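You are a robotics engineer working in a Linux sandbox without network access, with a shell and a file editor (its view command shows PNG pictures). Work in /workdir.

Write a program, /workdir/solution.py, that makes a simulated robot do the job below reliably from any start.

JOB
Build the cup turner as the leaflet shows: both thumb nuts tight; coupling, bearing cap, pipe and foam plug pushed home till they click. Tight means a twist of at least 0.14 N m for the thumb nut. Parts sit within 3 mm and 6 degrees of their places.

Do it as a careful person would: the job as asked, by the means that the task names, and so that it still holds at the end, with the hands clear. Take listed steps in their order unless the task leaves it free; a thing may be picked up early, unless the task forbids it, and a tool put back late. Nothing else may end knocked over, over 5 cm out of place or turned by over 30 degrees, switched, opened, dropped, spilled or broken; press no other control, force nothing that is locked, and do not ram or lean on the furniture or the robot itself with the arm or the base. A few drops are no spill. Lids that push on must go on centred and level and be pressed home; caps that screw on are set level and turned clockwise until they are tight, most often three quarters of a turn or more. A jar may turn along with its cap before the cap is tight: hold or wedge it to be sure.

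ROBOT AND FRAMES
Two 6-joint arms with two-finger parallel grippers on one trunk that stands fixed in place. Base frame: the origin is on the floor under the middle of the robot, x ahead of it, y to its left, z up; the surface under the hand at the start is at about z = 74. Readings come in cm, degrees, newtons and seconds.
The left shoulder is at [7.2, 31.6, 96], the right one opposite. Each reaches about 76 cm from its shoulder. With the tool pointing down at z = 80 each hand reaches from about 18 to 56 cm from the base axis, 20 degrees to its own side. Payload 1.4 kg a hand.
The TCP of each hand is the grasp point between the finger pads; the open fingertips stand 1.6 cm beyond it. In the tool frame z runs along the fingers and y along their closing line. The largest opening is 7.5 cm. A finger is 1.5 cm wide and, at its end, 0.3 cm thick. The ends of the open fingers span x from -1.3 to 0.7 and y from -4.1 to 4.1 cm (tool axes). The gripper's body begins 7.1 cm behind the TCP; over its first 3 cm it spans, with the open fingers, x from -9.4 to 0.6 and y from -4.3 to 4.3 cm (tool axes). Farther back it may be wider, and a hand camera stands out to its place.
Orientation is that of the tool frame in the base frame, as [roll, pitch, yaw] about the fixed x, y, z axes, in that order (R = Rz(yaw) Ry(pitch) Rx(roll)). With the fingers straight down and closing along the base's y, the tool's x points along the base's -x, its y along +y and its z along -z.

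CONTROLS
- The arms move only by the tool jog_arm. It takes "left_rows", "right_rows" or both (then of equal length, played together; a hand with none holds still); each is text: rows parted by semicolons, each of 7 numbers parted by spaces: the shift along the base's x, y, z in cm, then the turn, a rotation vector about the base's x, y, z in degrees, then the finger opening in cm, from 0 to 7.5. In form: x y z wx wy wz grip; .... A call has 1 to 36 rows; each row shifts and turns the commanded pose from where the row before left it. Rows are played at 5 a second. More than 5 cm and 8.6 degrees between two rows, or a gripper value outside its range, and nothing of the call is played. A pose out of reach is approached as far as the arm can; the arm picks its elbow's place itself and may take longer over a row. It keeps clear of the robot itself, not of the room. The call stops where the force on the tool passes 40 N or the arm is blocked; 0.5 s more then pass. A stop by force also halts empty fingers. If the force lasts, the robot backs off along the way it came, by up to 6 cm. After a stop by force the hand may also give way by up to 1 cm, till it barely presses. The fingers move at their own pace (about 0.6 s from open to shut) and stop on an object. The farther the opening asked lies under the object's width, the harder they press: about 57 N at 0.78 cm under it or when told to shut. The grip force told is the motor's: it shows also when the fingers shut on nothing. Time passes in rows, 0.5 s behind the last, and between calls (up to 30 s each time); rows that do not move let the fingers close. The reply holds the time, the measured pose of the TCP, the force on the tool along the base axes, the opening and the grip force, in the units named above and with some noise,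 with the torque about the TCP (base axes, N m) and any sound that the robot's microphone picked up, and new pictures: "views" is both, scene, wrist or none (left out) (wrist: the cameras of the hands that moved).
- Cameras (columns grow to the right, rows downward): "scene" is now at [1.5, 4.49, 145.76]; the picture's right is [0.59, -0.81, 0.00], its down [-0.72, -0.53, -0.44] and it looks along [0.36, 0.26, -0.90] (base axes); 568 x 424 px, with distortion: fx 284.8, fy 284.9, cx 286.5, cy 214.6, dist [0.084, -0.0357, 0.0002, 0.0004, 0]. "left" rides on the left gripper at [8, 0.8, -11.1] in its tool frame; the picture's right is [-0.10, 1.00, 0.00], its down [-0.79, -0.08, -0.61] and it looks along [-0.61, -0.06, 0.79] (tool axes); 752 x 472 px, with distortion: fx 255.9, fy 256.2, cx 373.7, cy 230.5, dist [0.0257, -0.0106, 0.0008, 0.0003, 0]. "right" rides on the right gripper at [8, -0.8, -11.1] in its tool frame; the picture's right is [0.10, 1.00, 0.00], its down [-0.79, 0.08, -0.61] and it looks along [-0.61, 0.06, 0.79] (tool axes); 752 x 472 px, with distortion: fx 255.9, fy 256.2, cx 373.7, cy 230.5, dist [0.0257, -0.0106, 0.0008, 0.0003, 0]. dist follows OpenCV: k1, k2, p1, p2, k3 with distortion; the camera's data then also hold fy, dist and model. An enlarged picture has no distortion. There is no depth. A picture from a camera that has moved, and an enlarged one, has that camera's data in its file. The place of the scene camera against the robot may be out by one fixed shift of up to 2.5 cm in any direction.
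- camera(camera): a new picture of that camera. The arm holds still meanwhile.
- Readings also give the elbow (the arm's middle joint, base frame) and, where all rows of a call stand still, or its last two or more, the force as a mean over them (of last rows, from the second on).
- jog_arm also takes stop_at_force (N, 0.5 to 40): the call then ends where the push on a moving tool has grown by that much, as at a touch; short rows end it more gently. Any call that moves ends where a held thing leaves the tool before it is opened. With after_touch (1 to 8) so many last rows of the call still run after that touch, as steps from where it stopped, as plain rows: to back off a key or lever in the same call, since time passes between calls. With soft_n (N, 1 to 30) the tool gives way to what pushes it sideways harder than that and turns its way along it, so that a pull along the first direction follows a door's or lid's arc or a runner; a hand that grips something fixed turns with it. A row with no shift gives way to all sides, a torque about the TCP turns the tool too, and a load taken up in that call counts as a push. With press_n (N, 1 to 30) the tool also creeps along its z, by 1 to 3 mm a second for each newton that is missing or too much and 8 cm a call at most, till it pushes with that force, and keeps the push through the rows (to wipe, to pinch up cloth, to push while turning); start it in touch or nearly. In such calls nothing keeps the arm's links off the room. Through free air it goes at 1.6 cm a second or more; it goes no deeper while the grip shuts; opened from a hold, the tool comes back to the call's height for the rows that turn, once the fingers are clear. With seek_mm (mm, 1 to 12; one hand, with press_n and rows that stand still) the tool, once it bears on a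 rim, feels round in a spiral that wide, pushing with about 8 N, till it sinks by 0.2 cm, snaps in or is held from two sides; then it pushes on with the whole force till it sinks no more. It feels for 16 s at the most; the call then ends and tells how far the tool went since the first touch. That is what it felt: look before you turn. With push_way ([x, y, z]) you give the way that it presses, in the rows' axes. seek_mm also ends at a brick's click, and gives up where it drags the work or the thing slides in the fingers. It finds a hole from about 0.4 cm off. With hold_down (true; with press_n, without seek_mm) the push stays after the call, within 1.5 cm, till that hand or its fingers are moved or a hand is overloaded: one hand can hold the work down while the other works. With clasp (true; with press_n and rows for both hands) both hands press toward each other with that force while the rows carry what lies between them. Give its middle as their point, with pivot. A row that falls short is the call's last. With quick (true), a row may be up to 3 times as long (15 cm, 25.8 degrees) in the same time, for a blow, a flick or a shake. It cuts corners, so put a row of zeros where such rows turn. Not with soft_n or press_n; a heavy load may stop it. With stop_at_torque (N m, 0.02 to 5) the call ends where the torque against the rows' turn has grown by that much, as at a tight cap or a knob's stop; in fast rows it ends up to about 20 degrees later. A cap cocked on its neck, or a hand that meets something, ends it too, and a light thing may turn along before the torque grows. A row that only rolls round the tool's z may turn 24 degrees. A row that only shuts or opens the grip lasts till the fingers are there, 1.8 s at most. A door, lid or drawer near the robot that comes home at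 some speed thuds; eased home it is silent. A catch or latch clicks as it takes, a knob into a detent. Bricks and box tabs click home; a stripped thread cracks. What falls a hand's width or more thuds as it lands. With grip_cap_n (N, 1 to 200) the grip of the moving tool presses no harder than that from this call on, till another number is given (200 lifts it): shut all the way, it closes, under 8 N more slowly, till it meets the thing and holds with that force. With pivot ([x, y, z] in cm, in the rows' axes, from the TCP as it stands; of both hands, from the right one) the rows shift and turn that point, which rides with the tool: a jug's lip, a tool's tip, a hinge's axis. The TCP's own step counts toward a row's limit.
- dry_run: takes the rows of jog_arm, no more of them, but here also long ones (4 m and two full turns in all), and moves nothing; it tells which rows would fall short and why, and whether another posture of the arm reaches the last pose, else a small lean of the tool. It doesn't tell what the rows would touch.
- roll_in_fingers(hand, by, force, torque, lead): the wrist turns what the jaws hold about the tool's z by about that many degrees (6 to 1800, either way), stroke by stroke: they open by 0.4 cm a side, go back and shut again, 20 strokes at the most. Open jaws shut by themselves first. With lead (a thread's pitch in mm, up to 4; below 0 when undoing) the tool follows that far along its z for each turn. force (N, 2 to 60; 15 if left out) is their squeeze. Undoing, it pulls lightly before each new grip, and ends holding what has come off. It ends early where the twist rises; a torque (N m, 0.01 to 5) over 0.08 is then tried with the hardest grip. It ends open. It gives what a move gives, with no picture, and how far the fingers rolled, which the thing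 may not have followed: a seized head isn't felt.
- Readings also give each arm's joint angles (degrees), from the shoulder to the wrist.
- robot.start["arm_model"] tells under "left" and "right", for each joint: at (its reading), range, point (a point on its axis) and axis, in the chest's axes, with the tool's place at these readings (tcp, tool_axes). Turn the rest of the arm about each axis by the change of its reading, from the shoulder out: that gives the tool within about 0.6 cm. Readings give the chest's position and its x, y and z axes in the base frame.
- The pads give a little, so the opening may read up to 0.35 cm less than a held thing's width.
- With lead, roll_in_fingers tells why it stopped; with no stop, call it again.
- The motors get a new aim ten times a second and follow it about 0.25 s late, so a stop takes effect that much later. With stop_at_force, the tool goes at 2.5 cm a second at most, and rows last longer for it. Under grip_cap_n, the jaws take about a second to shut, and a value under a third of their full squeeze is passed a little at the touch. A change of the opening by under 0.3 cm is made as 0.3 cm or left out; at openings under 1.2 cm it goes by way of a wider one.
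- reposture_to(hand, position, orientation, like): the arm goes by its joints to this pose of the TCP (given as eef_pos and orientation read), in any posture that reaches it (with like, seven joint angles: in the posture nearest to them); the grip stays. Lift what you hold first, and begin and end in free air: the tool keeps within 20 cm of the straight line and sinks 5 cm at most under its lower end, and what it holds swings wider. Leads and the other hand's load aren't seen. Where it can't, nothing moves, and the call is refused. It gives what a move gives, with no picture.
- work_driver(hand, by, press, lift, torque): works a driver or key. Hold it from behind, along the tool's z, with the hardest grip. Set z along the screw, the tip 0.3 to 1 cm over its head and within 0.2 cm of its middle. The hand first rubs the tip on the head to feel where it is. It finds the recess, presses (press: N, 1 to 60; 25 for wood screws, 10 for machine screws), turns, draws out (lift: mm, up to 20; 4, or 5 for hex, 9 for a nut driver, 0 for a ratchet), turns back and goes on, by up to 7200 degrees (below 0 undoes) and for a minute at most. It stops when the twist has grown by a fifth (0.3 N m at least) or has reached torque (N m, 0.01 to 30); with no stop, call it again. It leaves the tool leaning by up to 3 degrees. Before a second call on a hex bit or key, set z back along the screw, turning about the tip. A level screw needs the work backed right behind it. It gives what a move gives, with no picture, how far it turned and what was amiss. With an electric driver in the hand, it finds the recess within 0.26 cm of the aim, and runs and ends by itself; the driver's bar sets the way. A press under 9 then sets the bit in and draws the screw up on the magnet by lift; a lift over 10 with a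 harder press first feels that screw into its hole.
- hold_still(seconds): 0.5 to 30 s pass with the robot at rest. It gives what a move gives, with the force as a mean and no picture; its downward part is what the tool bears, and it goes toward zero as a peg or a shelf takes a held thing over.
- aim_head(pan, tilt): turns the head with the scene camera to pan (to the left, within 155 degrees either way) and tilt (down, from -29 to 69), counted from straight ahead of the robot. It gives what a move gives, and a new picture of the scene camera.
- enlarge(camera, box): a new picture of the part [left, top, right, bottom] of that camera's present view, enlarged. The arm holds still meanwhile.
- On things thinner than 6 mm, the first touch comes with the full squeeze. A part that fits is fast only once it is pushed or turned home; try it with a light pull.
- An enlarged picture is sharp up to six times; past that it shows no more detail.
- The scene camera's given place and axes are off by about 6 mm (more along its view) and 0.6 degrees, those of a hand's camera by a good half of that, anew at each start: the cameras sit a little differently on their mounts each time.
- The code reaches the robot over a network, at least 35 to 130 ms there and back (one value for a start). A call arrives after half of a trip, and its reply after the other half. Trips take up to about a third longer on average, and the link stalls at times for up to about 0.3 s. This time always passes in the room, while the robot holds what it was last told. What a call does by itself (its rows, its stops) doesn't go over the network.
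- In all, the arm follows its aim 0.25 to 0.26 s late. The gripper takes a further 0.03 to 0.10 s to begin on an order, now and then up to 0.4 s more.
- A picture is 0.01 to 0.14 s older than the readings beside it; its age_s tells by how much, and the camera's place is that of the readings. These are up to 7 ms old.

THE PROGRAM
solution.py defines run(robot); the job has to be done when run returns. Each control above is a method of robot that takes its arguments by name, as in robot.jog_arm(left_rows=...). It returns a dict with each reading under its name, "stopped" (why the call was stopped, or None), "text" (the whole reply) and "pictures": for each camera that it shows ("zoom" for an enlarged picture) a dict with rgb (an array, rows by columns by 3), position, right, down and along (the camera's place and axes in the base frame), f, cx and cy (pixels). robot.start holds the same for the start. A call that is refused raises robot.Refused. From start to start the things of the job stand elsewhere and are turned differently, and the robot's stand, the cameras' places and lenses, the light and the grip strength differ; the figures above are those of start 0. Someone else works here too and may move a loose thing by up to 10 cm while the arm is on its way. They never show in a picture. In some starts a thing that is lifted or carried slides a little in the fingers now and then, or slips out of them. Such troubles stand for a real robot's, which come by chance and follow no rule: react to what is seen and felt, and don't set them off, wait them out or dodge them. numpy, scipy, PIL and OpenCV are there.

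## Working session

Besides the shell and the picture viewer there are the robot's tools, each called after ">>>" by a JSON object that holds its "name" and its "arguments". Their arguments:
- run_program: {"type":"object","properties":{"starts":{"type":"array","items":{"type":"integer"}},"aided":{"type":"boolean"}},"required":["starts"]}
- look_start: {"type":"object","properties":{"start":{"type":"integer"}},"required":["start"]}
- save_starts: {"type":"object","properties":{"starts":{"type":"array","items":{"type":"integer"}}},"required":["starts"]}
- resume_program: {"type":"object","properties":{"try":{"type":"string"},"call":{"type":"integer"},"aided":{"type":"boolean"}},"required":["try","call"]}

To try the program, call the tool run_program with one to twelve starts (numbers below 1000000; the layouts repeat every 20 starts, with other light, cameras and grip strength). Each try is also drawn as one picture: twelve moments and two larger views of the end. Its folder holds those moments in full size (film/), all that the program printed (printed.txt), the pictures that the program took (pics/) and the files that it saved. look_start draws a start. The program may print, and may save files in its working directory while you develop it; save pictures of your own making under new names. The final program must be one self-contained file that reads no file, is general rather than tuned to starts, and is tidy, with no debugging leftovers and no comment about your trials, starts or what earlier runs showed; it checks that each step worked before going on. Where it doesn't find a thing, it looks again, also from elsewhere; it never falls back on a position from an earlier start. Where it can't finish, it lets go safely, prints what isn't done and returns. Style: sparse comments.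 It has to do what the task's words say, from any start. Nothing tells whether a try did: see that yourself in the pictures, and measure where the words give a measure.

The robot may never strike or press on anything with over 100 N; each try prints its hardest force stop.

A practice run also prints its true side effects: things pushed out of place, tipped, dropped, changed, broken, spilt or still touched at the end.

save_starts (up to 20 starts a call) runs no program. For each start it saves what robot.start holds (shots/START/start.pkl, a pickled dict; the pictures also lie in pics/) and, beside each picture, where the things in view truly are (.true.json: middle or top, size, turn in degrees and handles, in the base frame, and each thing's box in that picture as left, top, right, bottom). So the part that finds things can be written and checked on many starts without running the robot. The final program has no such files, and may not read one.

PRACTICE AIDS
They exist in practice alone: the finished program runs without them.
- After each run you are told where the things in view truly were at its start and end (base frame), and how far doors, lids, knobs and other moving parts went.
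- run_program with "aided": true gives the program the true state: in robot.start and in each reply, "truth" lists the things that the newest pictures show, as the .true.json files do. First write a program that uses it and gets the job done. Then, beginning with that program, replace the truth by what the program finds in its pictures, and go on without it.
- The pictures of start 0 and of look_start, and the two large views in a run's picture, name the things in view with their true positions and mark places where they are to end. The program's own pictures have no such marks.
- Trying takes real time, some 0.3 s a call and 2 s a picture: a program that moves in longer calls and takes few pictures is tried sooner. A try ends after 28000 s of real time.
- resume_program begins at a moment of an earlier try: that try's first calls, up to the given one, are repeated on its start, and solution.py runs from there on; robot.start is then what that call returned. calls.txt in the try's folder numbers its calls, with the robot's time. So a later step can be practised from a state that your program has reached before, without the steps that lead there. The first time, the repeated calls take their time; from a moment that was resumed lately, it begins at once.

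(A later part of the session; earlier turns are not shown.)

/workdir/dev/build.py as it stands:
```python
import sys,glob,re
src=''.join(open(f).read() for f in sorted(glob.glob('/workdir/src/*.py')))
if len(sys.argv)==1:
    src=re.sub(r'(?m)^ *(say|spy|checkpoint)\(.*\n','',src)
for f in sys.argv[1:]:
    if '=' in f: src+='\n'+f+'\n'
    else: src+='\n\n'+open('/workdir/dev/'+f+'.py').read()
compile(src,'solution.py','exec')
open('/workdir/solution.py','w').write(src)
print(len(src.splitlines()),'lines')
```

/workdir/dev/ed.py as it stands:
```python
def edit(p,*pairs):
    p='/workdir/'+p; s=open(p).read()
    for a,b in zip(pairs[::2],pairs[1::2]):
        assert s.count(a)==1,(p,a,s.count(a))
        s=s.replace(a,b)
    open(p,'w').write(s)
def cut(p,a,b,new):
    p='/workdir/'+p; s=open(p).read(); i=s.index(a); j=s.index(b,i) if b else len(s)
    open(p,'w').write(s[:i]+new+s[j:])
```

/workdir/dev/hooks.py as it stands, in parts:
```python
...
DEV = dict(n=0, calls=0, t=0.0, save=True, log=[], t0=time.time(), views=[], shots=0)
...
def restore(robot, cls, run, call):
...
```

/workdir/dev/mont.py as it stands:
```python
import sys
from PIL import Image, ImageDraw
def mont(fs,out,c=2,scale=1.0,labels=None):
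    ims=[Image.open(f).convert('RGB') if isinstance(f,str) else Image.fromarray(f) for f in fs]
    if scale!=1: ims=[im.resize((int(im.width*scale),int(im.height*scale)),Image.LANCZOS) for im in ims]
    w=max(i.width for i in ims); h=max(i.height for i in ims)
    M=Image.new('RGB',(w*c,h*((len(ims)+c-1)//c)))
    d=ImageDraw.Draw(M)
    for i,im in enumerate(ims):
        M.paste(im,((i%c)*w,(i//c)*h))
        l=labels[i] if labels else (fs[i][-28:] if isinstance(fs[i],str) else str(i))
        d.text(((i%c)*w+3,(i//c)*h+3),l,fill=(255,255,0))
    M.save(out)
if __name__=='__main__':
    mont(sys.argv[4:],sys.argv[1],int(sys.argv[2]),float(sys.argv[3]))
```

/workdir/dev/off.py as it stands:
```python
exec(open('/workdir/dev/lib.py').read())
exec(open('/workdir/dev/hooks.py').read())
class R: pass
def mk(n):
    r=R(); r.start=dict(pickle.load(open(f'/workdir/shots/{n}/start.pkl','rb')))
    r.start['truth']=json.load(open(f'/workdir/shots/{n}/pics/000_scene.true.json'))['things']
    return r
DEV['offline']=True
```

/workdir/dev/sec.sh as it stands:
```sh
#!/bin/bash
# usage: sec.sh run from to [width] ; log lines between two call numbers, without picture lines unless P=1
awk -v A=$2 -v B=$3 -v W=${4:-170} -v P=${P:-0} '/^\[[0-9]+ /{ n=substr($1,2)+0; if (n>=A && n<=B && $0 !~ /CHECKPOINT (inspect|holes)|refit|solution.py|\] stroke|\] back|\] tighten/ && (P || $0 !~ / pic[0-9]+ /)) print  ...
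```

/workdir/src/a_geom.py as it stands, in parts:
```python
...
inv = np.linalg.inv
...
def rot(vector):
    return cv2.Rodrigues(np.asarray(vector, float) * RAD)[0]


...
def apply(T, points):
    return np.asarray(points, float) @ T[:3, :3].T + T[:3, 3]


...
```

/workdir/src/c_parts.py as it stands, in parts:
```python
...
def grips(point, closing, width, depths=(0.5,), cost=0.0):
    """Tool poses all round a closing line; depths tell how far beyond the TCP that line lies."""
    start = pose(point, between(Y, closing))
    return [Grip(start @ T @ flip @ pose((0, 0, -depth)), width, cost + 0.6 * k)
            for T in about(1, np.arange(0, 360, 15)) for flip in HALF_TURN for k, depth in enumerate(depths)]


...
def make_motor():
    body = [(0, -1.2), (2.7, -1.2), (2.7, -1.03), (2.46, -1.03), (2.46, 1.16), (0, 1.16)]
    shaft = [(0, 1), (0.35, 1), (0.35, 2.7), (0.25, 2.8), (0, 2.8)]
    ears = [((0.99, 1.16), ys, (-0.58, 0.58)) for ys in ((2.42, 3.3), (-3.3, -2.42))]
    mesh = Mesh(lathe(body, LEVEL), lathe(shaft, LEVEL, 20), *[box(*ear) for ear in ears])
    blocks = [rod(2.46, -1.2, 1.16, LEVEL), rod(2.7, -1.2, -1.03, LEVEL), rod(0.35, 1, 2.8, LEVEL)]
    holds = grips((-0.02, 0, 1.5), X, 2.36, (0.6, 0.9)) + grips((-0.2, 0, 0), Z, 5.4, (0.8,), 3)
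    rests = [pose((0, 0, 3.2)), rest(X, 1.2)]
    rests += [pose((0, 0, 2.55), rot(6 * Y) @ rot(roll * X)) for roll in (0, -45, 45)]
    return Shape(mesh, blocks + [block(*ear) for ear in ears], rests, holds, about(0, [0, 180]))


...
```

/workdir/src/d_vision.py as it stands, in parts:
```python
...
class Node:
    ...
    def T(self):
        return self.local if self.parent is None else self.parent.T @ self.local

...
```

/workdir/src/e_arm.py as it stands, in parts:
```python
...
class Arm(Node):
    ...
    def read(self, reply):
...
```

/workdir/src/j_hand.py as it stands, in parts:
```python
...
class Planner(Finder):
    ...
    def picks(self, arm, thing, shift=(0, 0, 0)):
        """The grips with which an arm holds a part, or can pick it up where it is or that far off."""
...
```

```bash
cd /workdir; export OMP_NUM_THREADS=1 OPENBLAS_NUM_THREADS=1; sed -n 1,22p src/c_parts.py; sed -n 121,178p src/c_parts.py; sed -n 1,62p src/i_plan.py; ls runs/073_start151/ck*
```

```text
# ---------------------------------------------------------------- the parts, each with x along the pipe and z up

LEVEL = pose(R=[[0, 0, 1], [1, 0, 0], [0, 1, 0]])
HALF_TURN = about(2, [0, 180])
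EITHER_SIDE = [a @ b for a in about(1, [0, 180]) for b in HALF_TURN]
ANY_ROLL = about(0, np.arange(0, 360, 15))
Grip = namedtuple('Grip', 'T width cost opening', defaults=[0, None])


def grips(point, closing, width, depths=(0.5,), cost=0.0):
    """Tool poses all round a closing line; depths tell how far beyond the TCP that line lies."""
    start = pose(point, between(Y, closing))
    return [Grip(start @ T @ flip @ pose((0, 0, -depth)), width, cost + 0.6 * k)
            for T in about(1, np.arange(0, 360, 15)) for flip in HALF_TURN for k, depth in enumerate(depths)]


def rest(up, height):
    return pose((0, 0, height), between(up, Z))


def make_coupling():
    profile = [(0, -0.6), (0.37, -0.6), (0.37, -1.65), (0.52, -1.8), (1.25, -1.8), (1.35, -1.7), (1.35, 1.8),
               (1.25, 1.8), (1.1, 1.65), (1.1, 0), (0, 0)]
    return Shape(Mesh(lathe(profile, LEVEL)), [rod(1.35, -1.8, 1.8, LEVEL)],
                 [rest(Z, 1.35), rest(X, 1.8), rest(-X, 1.8)], grips((0.3, 0, 0), Y, 2.7, (0.8, 1.05)), ANY_ROLL)


def make_bush():
    half = [(1.14, -0.76), (1.29, -0.91), (1.8, -0.91), (1.8, -0.66), (1.45, -0.66)]
    profile = half + [(r, -z) for r, z in half[::-1]] + half[:1]
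    holds = grips((0, 0, 0.9), X, 1.82) + grips((0, 0, 0), Y, 3.6, (0.9,), 3)
    return Shape(Mesh(lathe(profile, LEVEL)), [rod(1.8, -0.91, 0.91, LEVEL)], [rest(Z, 1.8), rest(X, 0.91)], holds,
                 [a @ b for a in ANY_ROLL for b in HALF_TURN])


def make_pipe():
    profile = [(0.8, -10), (0.97, -10), (1.07, -9.9), (1.07, 9.9), (0.97, 10), (0.8, 10), (0.8, -10)]
    band = [(1.02, 2.7), (1.075, 2.7), (1.075, 5.7), (1.02, 5.7)]
    holds = grips((1, 0, 0), Y, 2.14, (0.7, 1.0)) + grips((4, 0, 0), Y, 2.14, (0.7, 1.0), 1.5)
    return Shape(Mesh(lathe(profile, LEVEL, 28), lathe(band, LEVEL, 28)), [rod(1.07, -10, 10, LEVEL)],
                 [rest(Z, 1.07)], holds, ANY_ROLL, 'blue', Mesh(lathe(band, LEVEL, 12)).corners)


def make_foam():
    profile = [(0, 1.2), (1.09, 1.2), (1.09, -2.6), (1.29, -2.8), (2.7, -2.8), (2.9, -2.6), (2.9, 1.6), (2.4, 2.8),
               (0, 2.8)]
    holds = [Grip(pose((0, 0, 2.9), rot(90 * Z) @ rot(180 * Y)) @ flip, 5.6, 0) for flip in HALF_TURN]
    return Shape(Mesh(lathe(profile, LEVEL)), [rod(2.9, -2.8, 2.8, LEVEL)], [rest(Z, 2.9), rest(X, 2.8), rest(-X, 2.8)],
                 holds, ANY_ROLL, 'green')


def make_tray():
    size = (-5.5, 5.5), (-2.8, 2.8), (-0.9, 0.9)
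    holds = grips((0, 0, 0.2), Y, 5.6, (0.9, 1.2)) + grips((3, 0, 0.2), Y, 5.6, (0.9, 1.2), 1.5)
    holds += grips((0, 1.8, 0), Z, 1.8, cost=4) + grips((5.35, 0, 0.45), X, 0.3, (0.95,), 4)
    holds += grips((0, 2.65, 0.45), Y, 0.3, (0.95,), 2.5) + grips((2.5, 2.65, 0.45), Y, 0.3, (0.95,), 3.5)
    holds += grips((-2.5, 2.65, 0.45), Y, 0.3, (0.95,), 3.5)
    blocks = [block(*size[:2], (-0.9, -0.55))]
    for s in (-1, 1):
        blocks += [block((s * 5.2, s * 5.5), *size[1:]), block(size[0], (s * 2.5, s * 2.8), size[2])]
    return Shape(Mesh(plate(*size, [((-5.2, 5.2), (-2.5, 2.5), 1.45)])), blocks,
                 [rest(Z, 0.9), rest(-Z, 0.9), rest(Y, 2.8)], holds, HALF_TURN, 'pink')


def make_board():
    size = (-12, 12), (-14, 14), (0, 1.8)
    return Shape(Mesh(box(*size)), [block(*size)], [SAME], twins=HALF_TURN, colour='dark', top=1.8)


def make_leaflet():
    lean = turn(-29 * X)
    sheet = Mesh([apply(lean, face) for face in box((-21, 21), (0, 0.05), (1.1, 30.8))])
    shape = Shape(sheet, carried([block((-22, 22), (-0.5, 12), (0, 31.5))], lean), [SAME], colour='print')
    shape.lies = list(about(2, np.arange(-130, -49, 5)))
    return shape


# Where the holders of the two parts boards keep a part, and the room that their rails take up


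# ---------------------------------------------------------------- choosing grips

class Station:
    """Where an arm may grip a thing that stands at one of the places, and that comes or leaves by the shift way."""

    def __init__(self, arm, grips, places, way, room, margins, push=None, spare=0.05):
        self.arm, self.grips, self.places, self.room = arm, grips, places, room
        self.way, self.margins, self.spare = way, margins, spare
        self.poses = self.places @ np.array([grip.T for grip in self.grips]).reshape(-1, 1, 4, 4)
        self.rough = np.full(self.poses.shape[:2], np.inf)
        down = self.poses[..., 2, 2] < 0.3
        poses = self.poses[down]
        ease = np.min([arm.ease(P) for P in (poses, shifted(poses, way), poses @ BACK_OFF)], 0)
        cost = (angle(poses[:, :3, 2], -Z) / 35) ** 2 + 14 / np.maximum(ease, 1)
        if push is not None:
            elbows = np.nan_to_num(arm.readings_for(shifted(poses, 2.5 * unit(push)))[:, 2])
            cost += np.abs(arm.give(arm.readings_for(poses), poses[:, :3, 3], push)).max(1) / 4
            cost += np.maximum(40 - elbows, 0)
        self.rough[down] = np.where(ease > 3.5, cost, np.inf)

    def check(self, g, t):
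        """The added cost of a tight place, and the opening that fits there."""
        arm, P = self.arm, self.poses[g, t]
        poses = np.array([P, P @ pose((0, 0, -1.5)), P @ BACK_OFF, shifted(P, self.way / 2), shifted(P, self.way)])
        if self.room.clearance(moved(P, arm.hand_balls(self.grips[g].width)), 1.5) < self.spare:
            return np.inf, None
        for k, margin in enumerate(self.margins):
            opening = min(self.grips[g].width + 2 * margin, WIDEST)
            hand, least = arm.hand_balls(opening), np.inf
            for T in poses:
                least = min(least, self.room.clearance(moved(T, hand), 1.5))
                if least < 0.1:
                    break
            else:
                least = min(least, self.room.clearance(arm.link_balls(arm.inverse(P)), 2.5) - 1,
                            *(TRUNK.clearance(moved(T, hand)) for T in arm.forward(arm.readings_for(poses[::2]))))
            if least >= 0.1:
                return 0.45 / (least + 0.1) + 0.8 * k, opening
        return np.inf, None

    def serve(self, g):
        """The best place for one grip, and the grip with its cost and opening there."""
        place, grip = None, self.grips[g]._replace(cost=np.inf)
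        for t in np.argsort(self.rough[g])[:12]:
            cost = self.grips[g].cost + self.rough[g, t]
            if cost + 0.3 >= grip.cost:
                break
            extra, opening = self.check(g, t)
            if cost + extra < grip.cost:
                place, grip = t, grip._replace(cost=cost + extra, opening=opening)
        return place, grip

    def offers(self):
        return [(place, grip) for place, grip in map(self.serve, range(len(self.grips))) if place is not None]

    def cheapest(self):
        """The number of the cheapest grip with its place and its data there, if any grip serves."""
        found = None, None, Grip(None, None, np.inf)
        bounds = [grip.cost + rough.min(initial=np.inf) + 0.3 for grip, rough in zip(self.grips, self.rough)]
        for g in np.argsort(bounds):
runs/073_start151/ck_231.pkl
runs/073_start151/ck_247.pkl
runs/073_start151/ck_257.pkl
runs/073_start151/ck_260.pkl
runs/073_start151/ck_273.pkl
runs/073_start151/ck_276.pkl
runs/073_start151/ck_286.pkl
runs/073_start151/ck_289.pkl
runs/073_start151/ck_299.pkl
runs/073_start151/ck_302.pkl
runs/073_start151/ck_312.pkl
runs/073_start151/ck_315.pkl
runs/073_start151/ck_325.pkl
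runs/073_start151/ck_328.pkl
```

```bash
cd /workdir; export OMP_NUM_THREADS=1 OPENBLAS_NUM_THREADS=1; cat > /tmp/t6.py <<'E'
exec(open('/workdir/dev/replay.py').read())
import time
DEV.update(save=False)
for ck in (260, 276, 289, 302, 315, 328):
    s = restore(None, Builder, '073_start151', ck); m = s.things['motor']; m.known = True
    b = s.things['base']
    t=time.time()
    print(ck, apply(inv(b.T), m.T[:3,3]).round(1), 'ears', (inv(b.T)@m.T)[:2,1].round(2), [len(s.picks(a, m)) for a in s.arms], len(m.shape.grips), round(time.time()-t,2), 'board', (inv(b.T)@s.things['first board'].T)[:2,3].round(1), (inv(b.T)@s.things['second board'].T)[:2,3].round(1))
E
python /tmp/t6.py; cat > /tmp/e4.py <<'E'
exec(open('/workdir/dev/ed.py').read())
edit('src/c_parts.py',
'''    holds = grips((-0.02, 0, 1.5), X, 2.36, (0.6, 0.9)) + grips((-0.2, 0, 0), Z, 5.4, (0.8,), 3)
''',
'''    holds = grips((-0.02, 0, 1.5), X, 2.36, (0.6, 0.9)) + grips((-0.2, 0, 0), Z, 5.4, (0.8,), 3)
    for roll in (-25, 25, -50, 50):
        holds += [grip for grip in grips((-0.2, 0, 0), rot(roll * X) @ Z, 5.4, (0.8,), 5) if grip.T[0, 2] < -0.7]
''')
E
python /tmp/e4.py; python dev/build.py hooks t8 MAXT=4 MAXS=830 >/dev/null;  python /tmp/t6.py
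```

```text
260 [-16.4  -7.4   2.6] ears [0.11 0.99] [0, 4] 107 0.11 board [-36.1 -10. ] [28.8 -6.3]
276 [-18.1  -8.6   2.3] ears [0.33 0.93] [0, 0] 107 0.14 board [-36.1 -10. ] [28.8 -6.3]
289 [-19.4  -5.    1.3] ears [-0.3  -0.95] [0, 0] 107 0.05 board [-36.1 -10. ] [28.8 -6.3]
302 [-20.1  -8.8   1.2] ears [-0.48 -0.88] [0, 0] 107 0.05 board [-36.2 -10. ] [28.8 -6.4]
315 [-19.5  -5.2   1.3] ears [-0.5  -0.87] [0, 0] 107 0.05 board [-36.2 -10. ] [28.8 -6.4]
328 [-18.4  -5.1   1.3] ears [-0.43 -0.9 ] [0, 0] 107 0.05 board [-36.2 -10. ] [28.8 -6.4]
260 [-16.4  -7.4   2.6] ears [0.11 0.99] [8, 4] 163 0.21 board [-36.1 -10. ] [28.8 -6.3]
276 [-18.1  -8.6   2.3] ears [0.33 0.93] [6, 0] 163 0.24 board [-36.1 -10. ] [28.8 -6.3]
289 [-19.4  -5.    1.3] ears [-0.3  -0.95] [0, 0] 163 0.14 board [-36.1 -10. ] [28.8 -6.3]
302 [-20.1  -8.8   1.2] ears [-0.48 -0.88] [0, 0] 163 0.12 board [-36.2 -10. ] [28.8 -6.4]
315 [-19.5  -5.2   1.3] ears [-0.5  -0.87] [2, 0] 163 0.14 board [-36.2 -10. ] [28.8 -6.4]
328 [-18.4  -5.1   1.3] ears [-0.43 -0.9 ] [2, 0] 163 0.14 board [-36.2 -10. ] [28.8 -6.4]
```

```bash
cd /workdir; export OMP_NUM_THREADS=1 OPENBLAS_NUM_THREADS=1; sed -i 's/for roll in (-25, 25, -50, 50):/for roll in (-18, 18, -36, 36, -54, 54):/' src/c_parts.py; python dev/build.py hooks t8 MAXT=4 MAXS=830 >/dev/null;  python /tmp/t6.py; python dev/build.py hooks t8 MAXT=4 MAXS=800 KICK=1 "RESUME=('071_start151',231)"
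```

```text
260 [-16.4  -7.4   2.6] ears [0.11 0.99] [8, 4] 181 0.29 board [-36.1 -10. ] [28.8 -6.3]
276 [-18.1  -8.6   2.3] ears [0.33 0.93] [6, 0] 181 0.31 board [-36.1 -10. ] [28.8 -6.3]
289 [-19.4  -5.    1.3] ears [-0.3  -0.95] [0, 0] 181 0.17 board [-36.1 -10. ] [28.8 -6.3]
302 [-20.1  -8.8   1.2] ears [-0.48 -0.88] [0, 0] 181 0.14 board [-36.2 -10. ] [28.8 -6.4]
315 [-19.5  -5.2   1.3] ears [-0.5  -0.87] [2, 0] 181 0.15 board [-36.2 -10. ] [28.8 -6.4]
328 [-18.4  -5.1   1.3] ears [-0.43 -0.9 ] [2, 0] 181 0.16 board [-36.2 -10. ] [28.8 -6.4]
3131 lines
```

>>> {"name": "resume_program", "arguments": {"try": "071_start151", "call": 231}}

```text
start 151: the program ran to its end; ended at 800 s after 119 calls; force stops 0; side effects: none; picture: runs/074_start151/film.png
truly, at the start (base frame, cm): turner base middle [29.3, 9.8, 75.0], turned -11.0 degrees; motor upright middle [40.0, 55.4, 81.0], turned -103.0 degrees; pipe upright middle [38.4, 48.6, 80.0], turned -103.0 degrees; drip tray middle [24.5, -14.7, 76.7], turned 58.0 degrees; geared motor middle [36.6, 40.7, 79.0], turned 82.0 degrees; clamp bar middle [28.0, 46.0, 76.4], turned -20.0 degrees; bearing bush middle [35.0, -24.6, 77.6], turned -159.0 degrees; thumb nut middle [31.3, 58.1, 76.4], turned 86.0 degrees; thumb nut middle [29.0, 31.8, 74.6], turned 121.0 degrees; shaft coupling middle [35.3, -17.5, 77.1], turned 88.0 degrees; bearing cap middle [22.4, 53.1, 76.4], turned 58.0 degrees; banded pipe middle [43.3, -16.4, 76.8], turned -159.0 degrees; green foam plug middle [35.6, -9.4, 78.6], turned -92.0 degrees; pipe parts board middle [33.8, -16.0, 75.0], turned -92.0 degrees; motor parts board middle [32.3, 49.0, 75.4], turned -103.0 degrees; purple t-shirt middle [35.1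, -54.0, 76.8], its own corners (two of the hem, then the upper outer ends) [[33.3, -60.3, 74.2], [42.0, -57.4, 74.2], [44.7, -54.4, 74.1], [26.9, -58.4, 74.1]], the middle of its top edge [37.2, -44.0, 74.2], 20% lying open
truly, at the end (base frame, cm): turner base middle [40.8, 12.5, 75.0], turned -92.0 degrees; motor upright middle [41.3, 24.0, 81.3], turned -92.0 degrees; pipe upright middle [40.8, 13.0, 80.3], turned -92.0 degrees; drip tray middle [40.4, 4.1, 76.6], turned 88.0 degrees; geared motor middle [41.2, 23.2, 83.6], turned 28.0 degrees; clamp bar middle [41.3, 24.0, 86.6], turned -93.0 degrees; bearing bush middle [35.0, -24.6, 77.6], turned 178.0 degrees; thumb nut middle [31.3, 58.1, 76.4], turned 86.0 degrees; thumb nut middle [29.0, 31.8, 74.6], turned 121.0 degrees; shaft coupling middle [35.3, -17.5, 77.1], turned 88.0 degrees; bearing cap middle [22.4, 53.1, 76.4], turned 73.0 degrees; banded pipe middle [43.3, -16.4, 76.8], turned 178.0 degrees; green foam plug middle [35.6, -9.4, 78.6], turned -93.0 degrees; motor parts board middle [32.3, 49.0, 75.4], turned -103.0 degrees; purple t-shirt middle [35.1, -54.0, 76.8], its own corners (two of the hem, then the upper outer ends) [[33.3, -60.3, 74.2], [42.0, -57.4, 74.2], [44.7, -54.4, 74.1], [26.9, -58.4, 74.1]], the middle of its top edge [37.2, -44.0, 74.2], 20% lying open; cup turner leaflet middle [63.0, 7.9, 87.3], turned -80.0 degrees
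t=800 done: 5 troubles: ['231:kick']
ll
    if len(DEV.get('troubles', [])) > globals().get('MAXT', 3) or DEV['t'] > globals().get('MAXS', 2500): raise RuntimeError('dev stop')
                                                                                                          ^^^^^^^^^^^^^^^^^^^^^^^^^^^^^^
RuntimeError: dev stop

done 247s real, cpu 82
```

```bash
cd /workdir; export OMP_NUM_THREADS=1 OPENBLAS_NUM_THREADS=1; dev/sec.sh 074_start151 231 360 160 | grep -v route | grep -E "inspect|TROUBLE|nudge|ways|gripped|sits" | head -30; python dev/build.py; python dev/lint.py; cp solution.py /tmp/final_1733.py; grep -c "" solution.py; grep -n -E "say\(|spy\(|checkpoint|traceback|pickle|open\(" solution.py; python dev/mont.py /tmp/m1.jpg 2 0.8 $(ls runs/074_start151/v*.jpg | tail -4)
```

```text
[231 0s] TROUBLE kick
[247 542s] inspect motor [ 0.12 -0.67 -0.73] ((67.91 0.81 table 126 37) (22.28 0.67 table 90 37))
[247 542s] ways motor target (8 0) ()
[247 542s] ways motor outlet (8 0) ((34.85 left False))
[256 569s] gripped motor 5.40 5.15 [-0.04 -0.02 0.01 -0.13 0.13 -0.16]
[258 572s] ways motor target (1 0) ()
[258 572s] ways motor outlet (1 0) ((26.58 left False))
[266 595s] ways motor target (16 10) ((14.65 right True))
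[276 626s] gripped motor 5.40 5.27 [-0. -0.05 -0.08 -0.3 0. -0.13]
[278 630s] ways motor target (0 1) ((7.87 right True))
[294 673s] gripped motor 2.36 2.29 [ 0. 0.04 -0.04 0.14 -0.04 0.06]
[297 682s] ways motor target (1 0) ((0.82 left False))
[312 720s] motor sits [ 0.01 0.02 0.01 -0.33 0.08 1.43]
[315 728s] inspect clamp bar [ 0.12 0.67 -0.73] ((53.16 0.99 B1 0 0))
[315 728s] ways clamp bar target (25 0) ((3.90 left False))
[322 740s] gripped clamp bar 1.80 1.71 [-0.01 -0.02 0.1 0.02 -0.15 0.19]
[324 743s] ways clamp bar target (1 0) ((1.71 left False))
[341 778s] clamp bar sits [ 0.02 -0.01 0.04 0.28 -0.42 0.27]
[344 784s] inspect first nut [ 0.3 0.52 -0.8 ] ((51.30 1.08 table 1 1) (9.29 0.81 table 179 0) (-1.32 0.73 table 36 36) (-5.07 0.67 table 89 0))
[344 784s] ways first nut target (24 4) ((3.55 left False))
2892 lines
unused consts []
undefined set()
unused attrs set()
long []
2892
```

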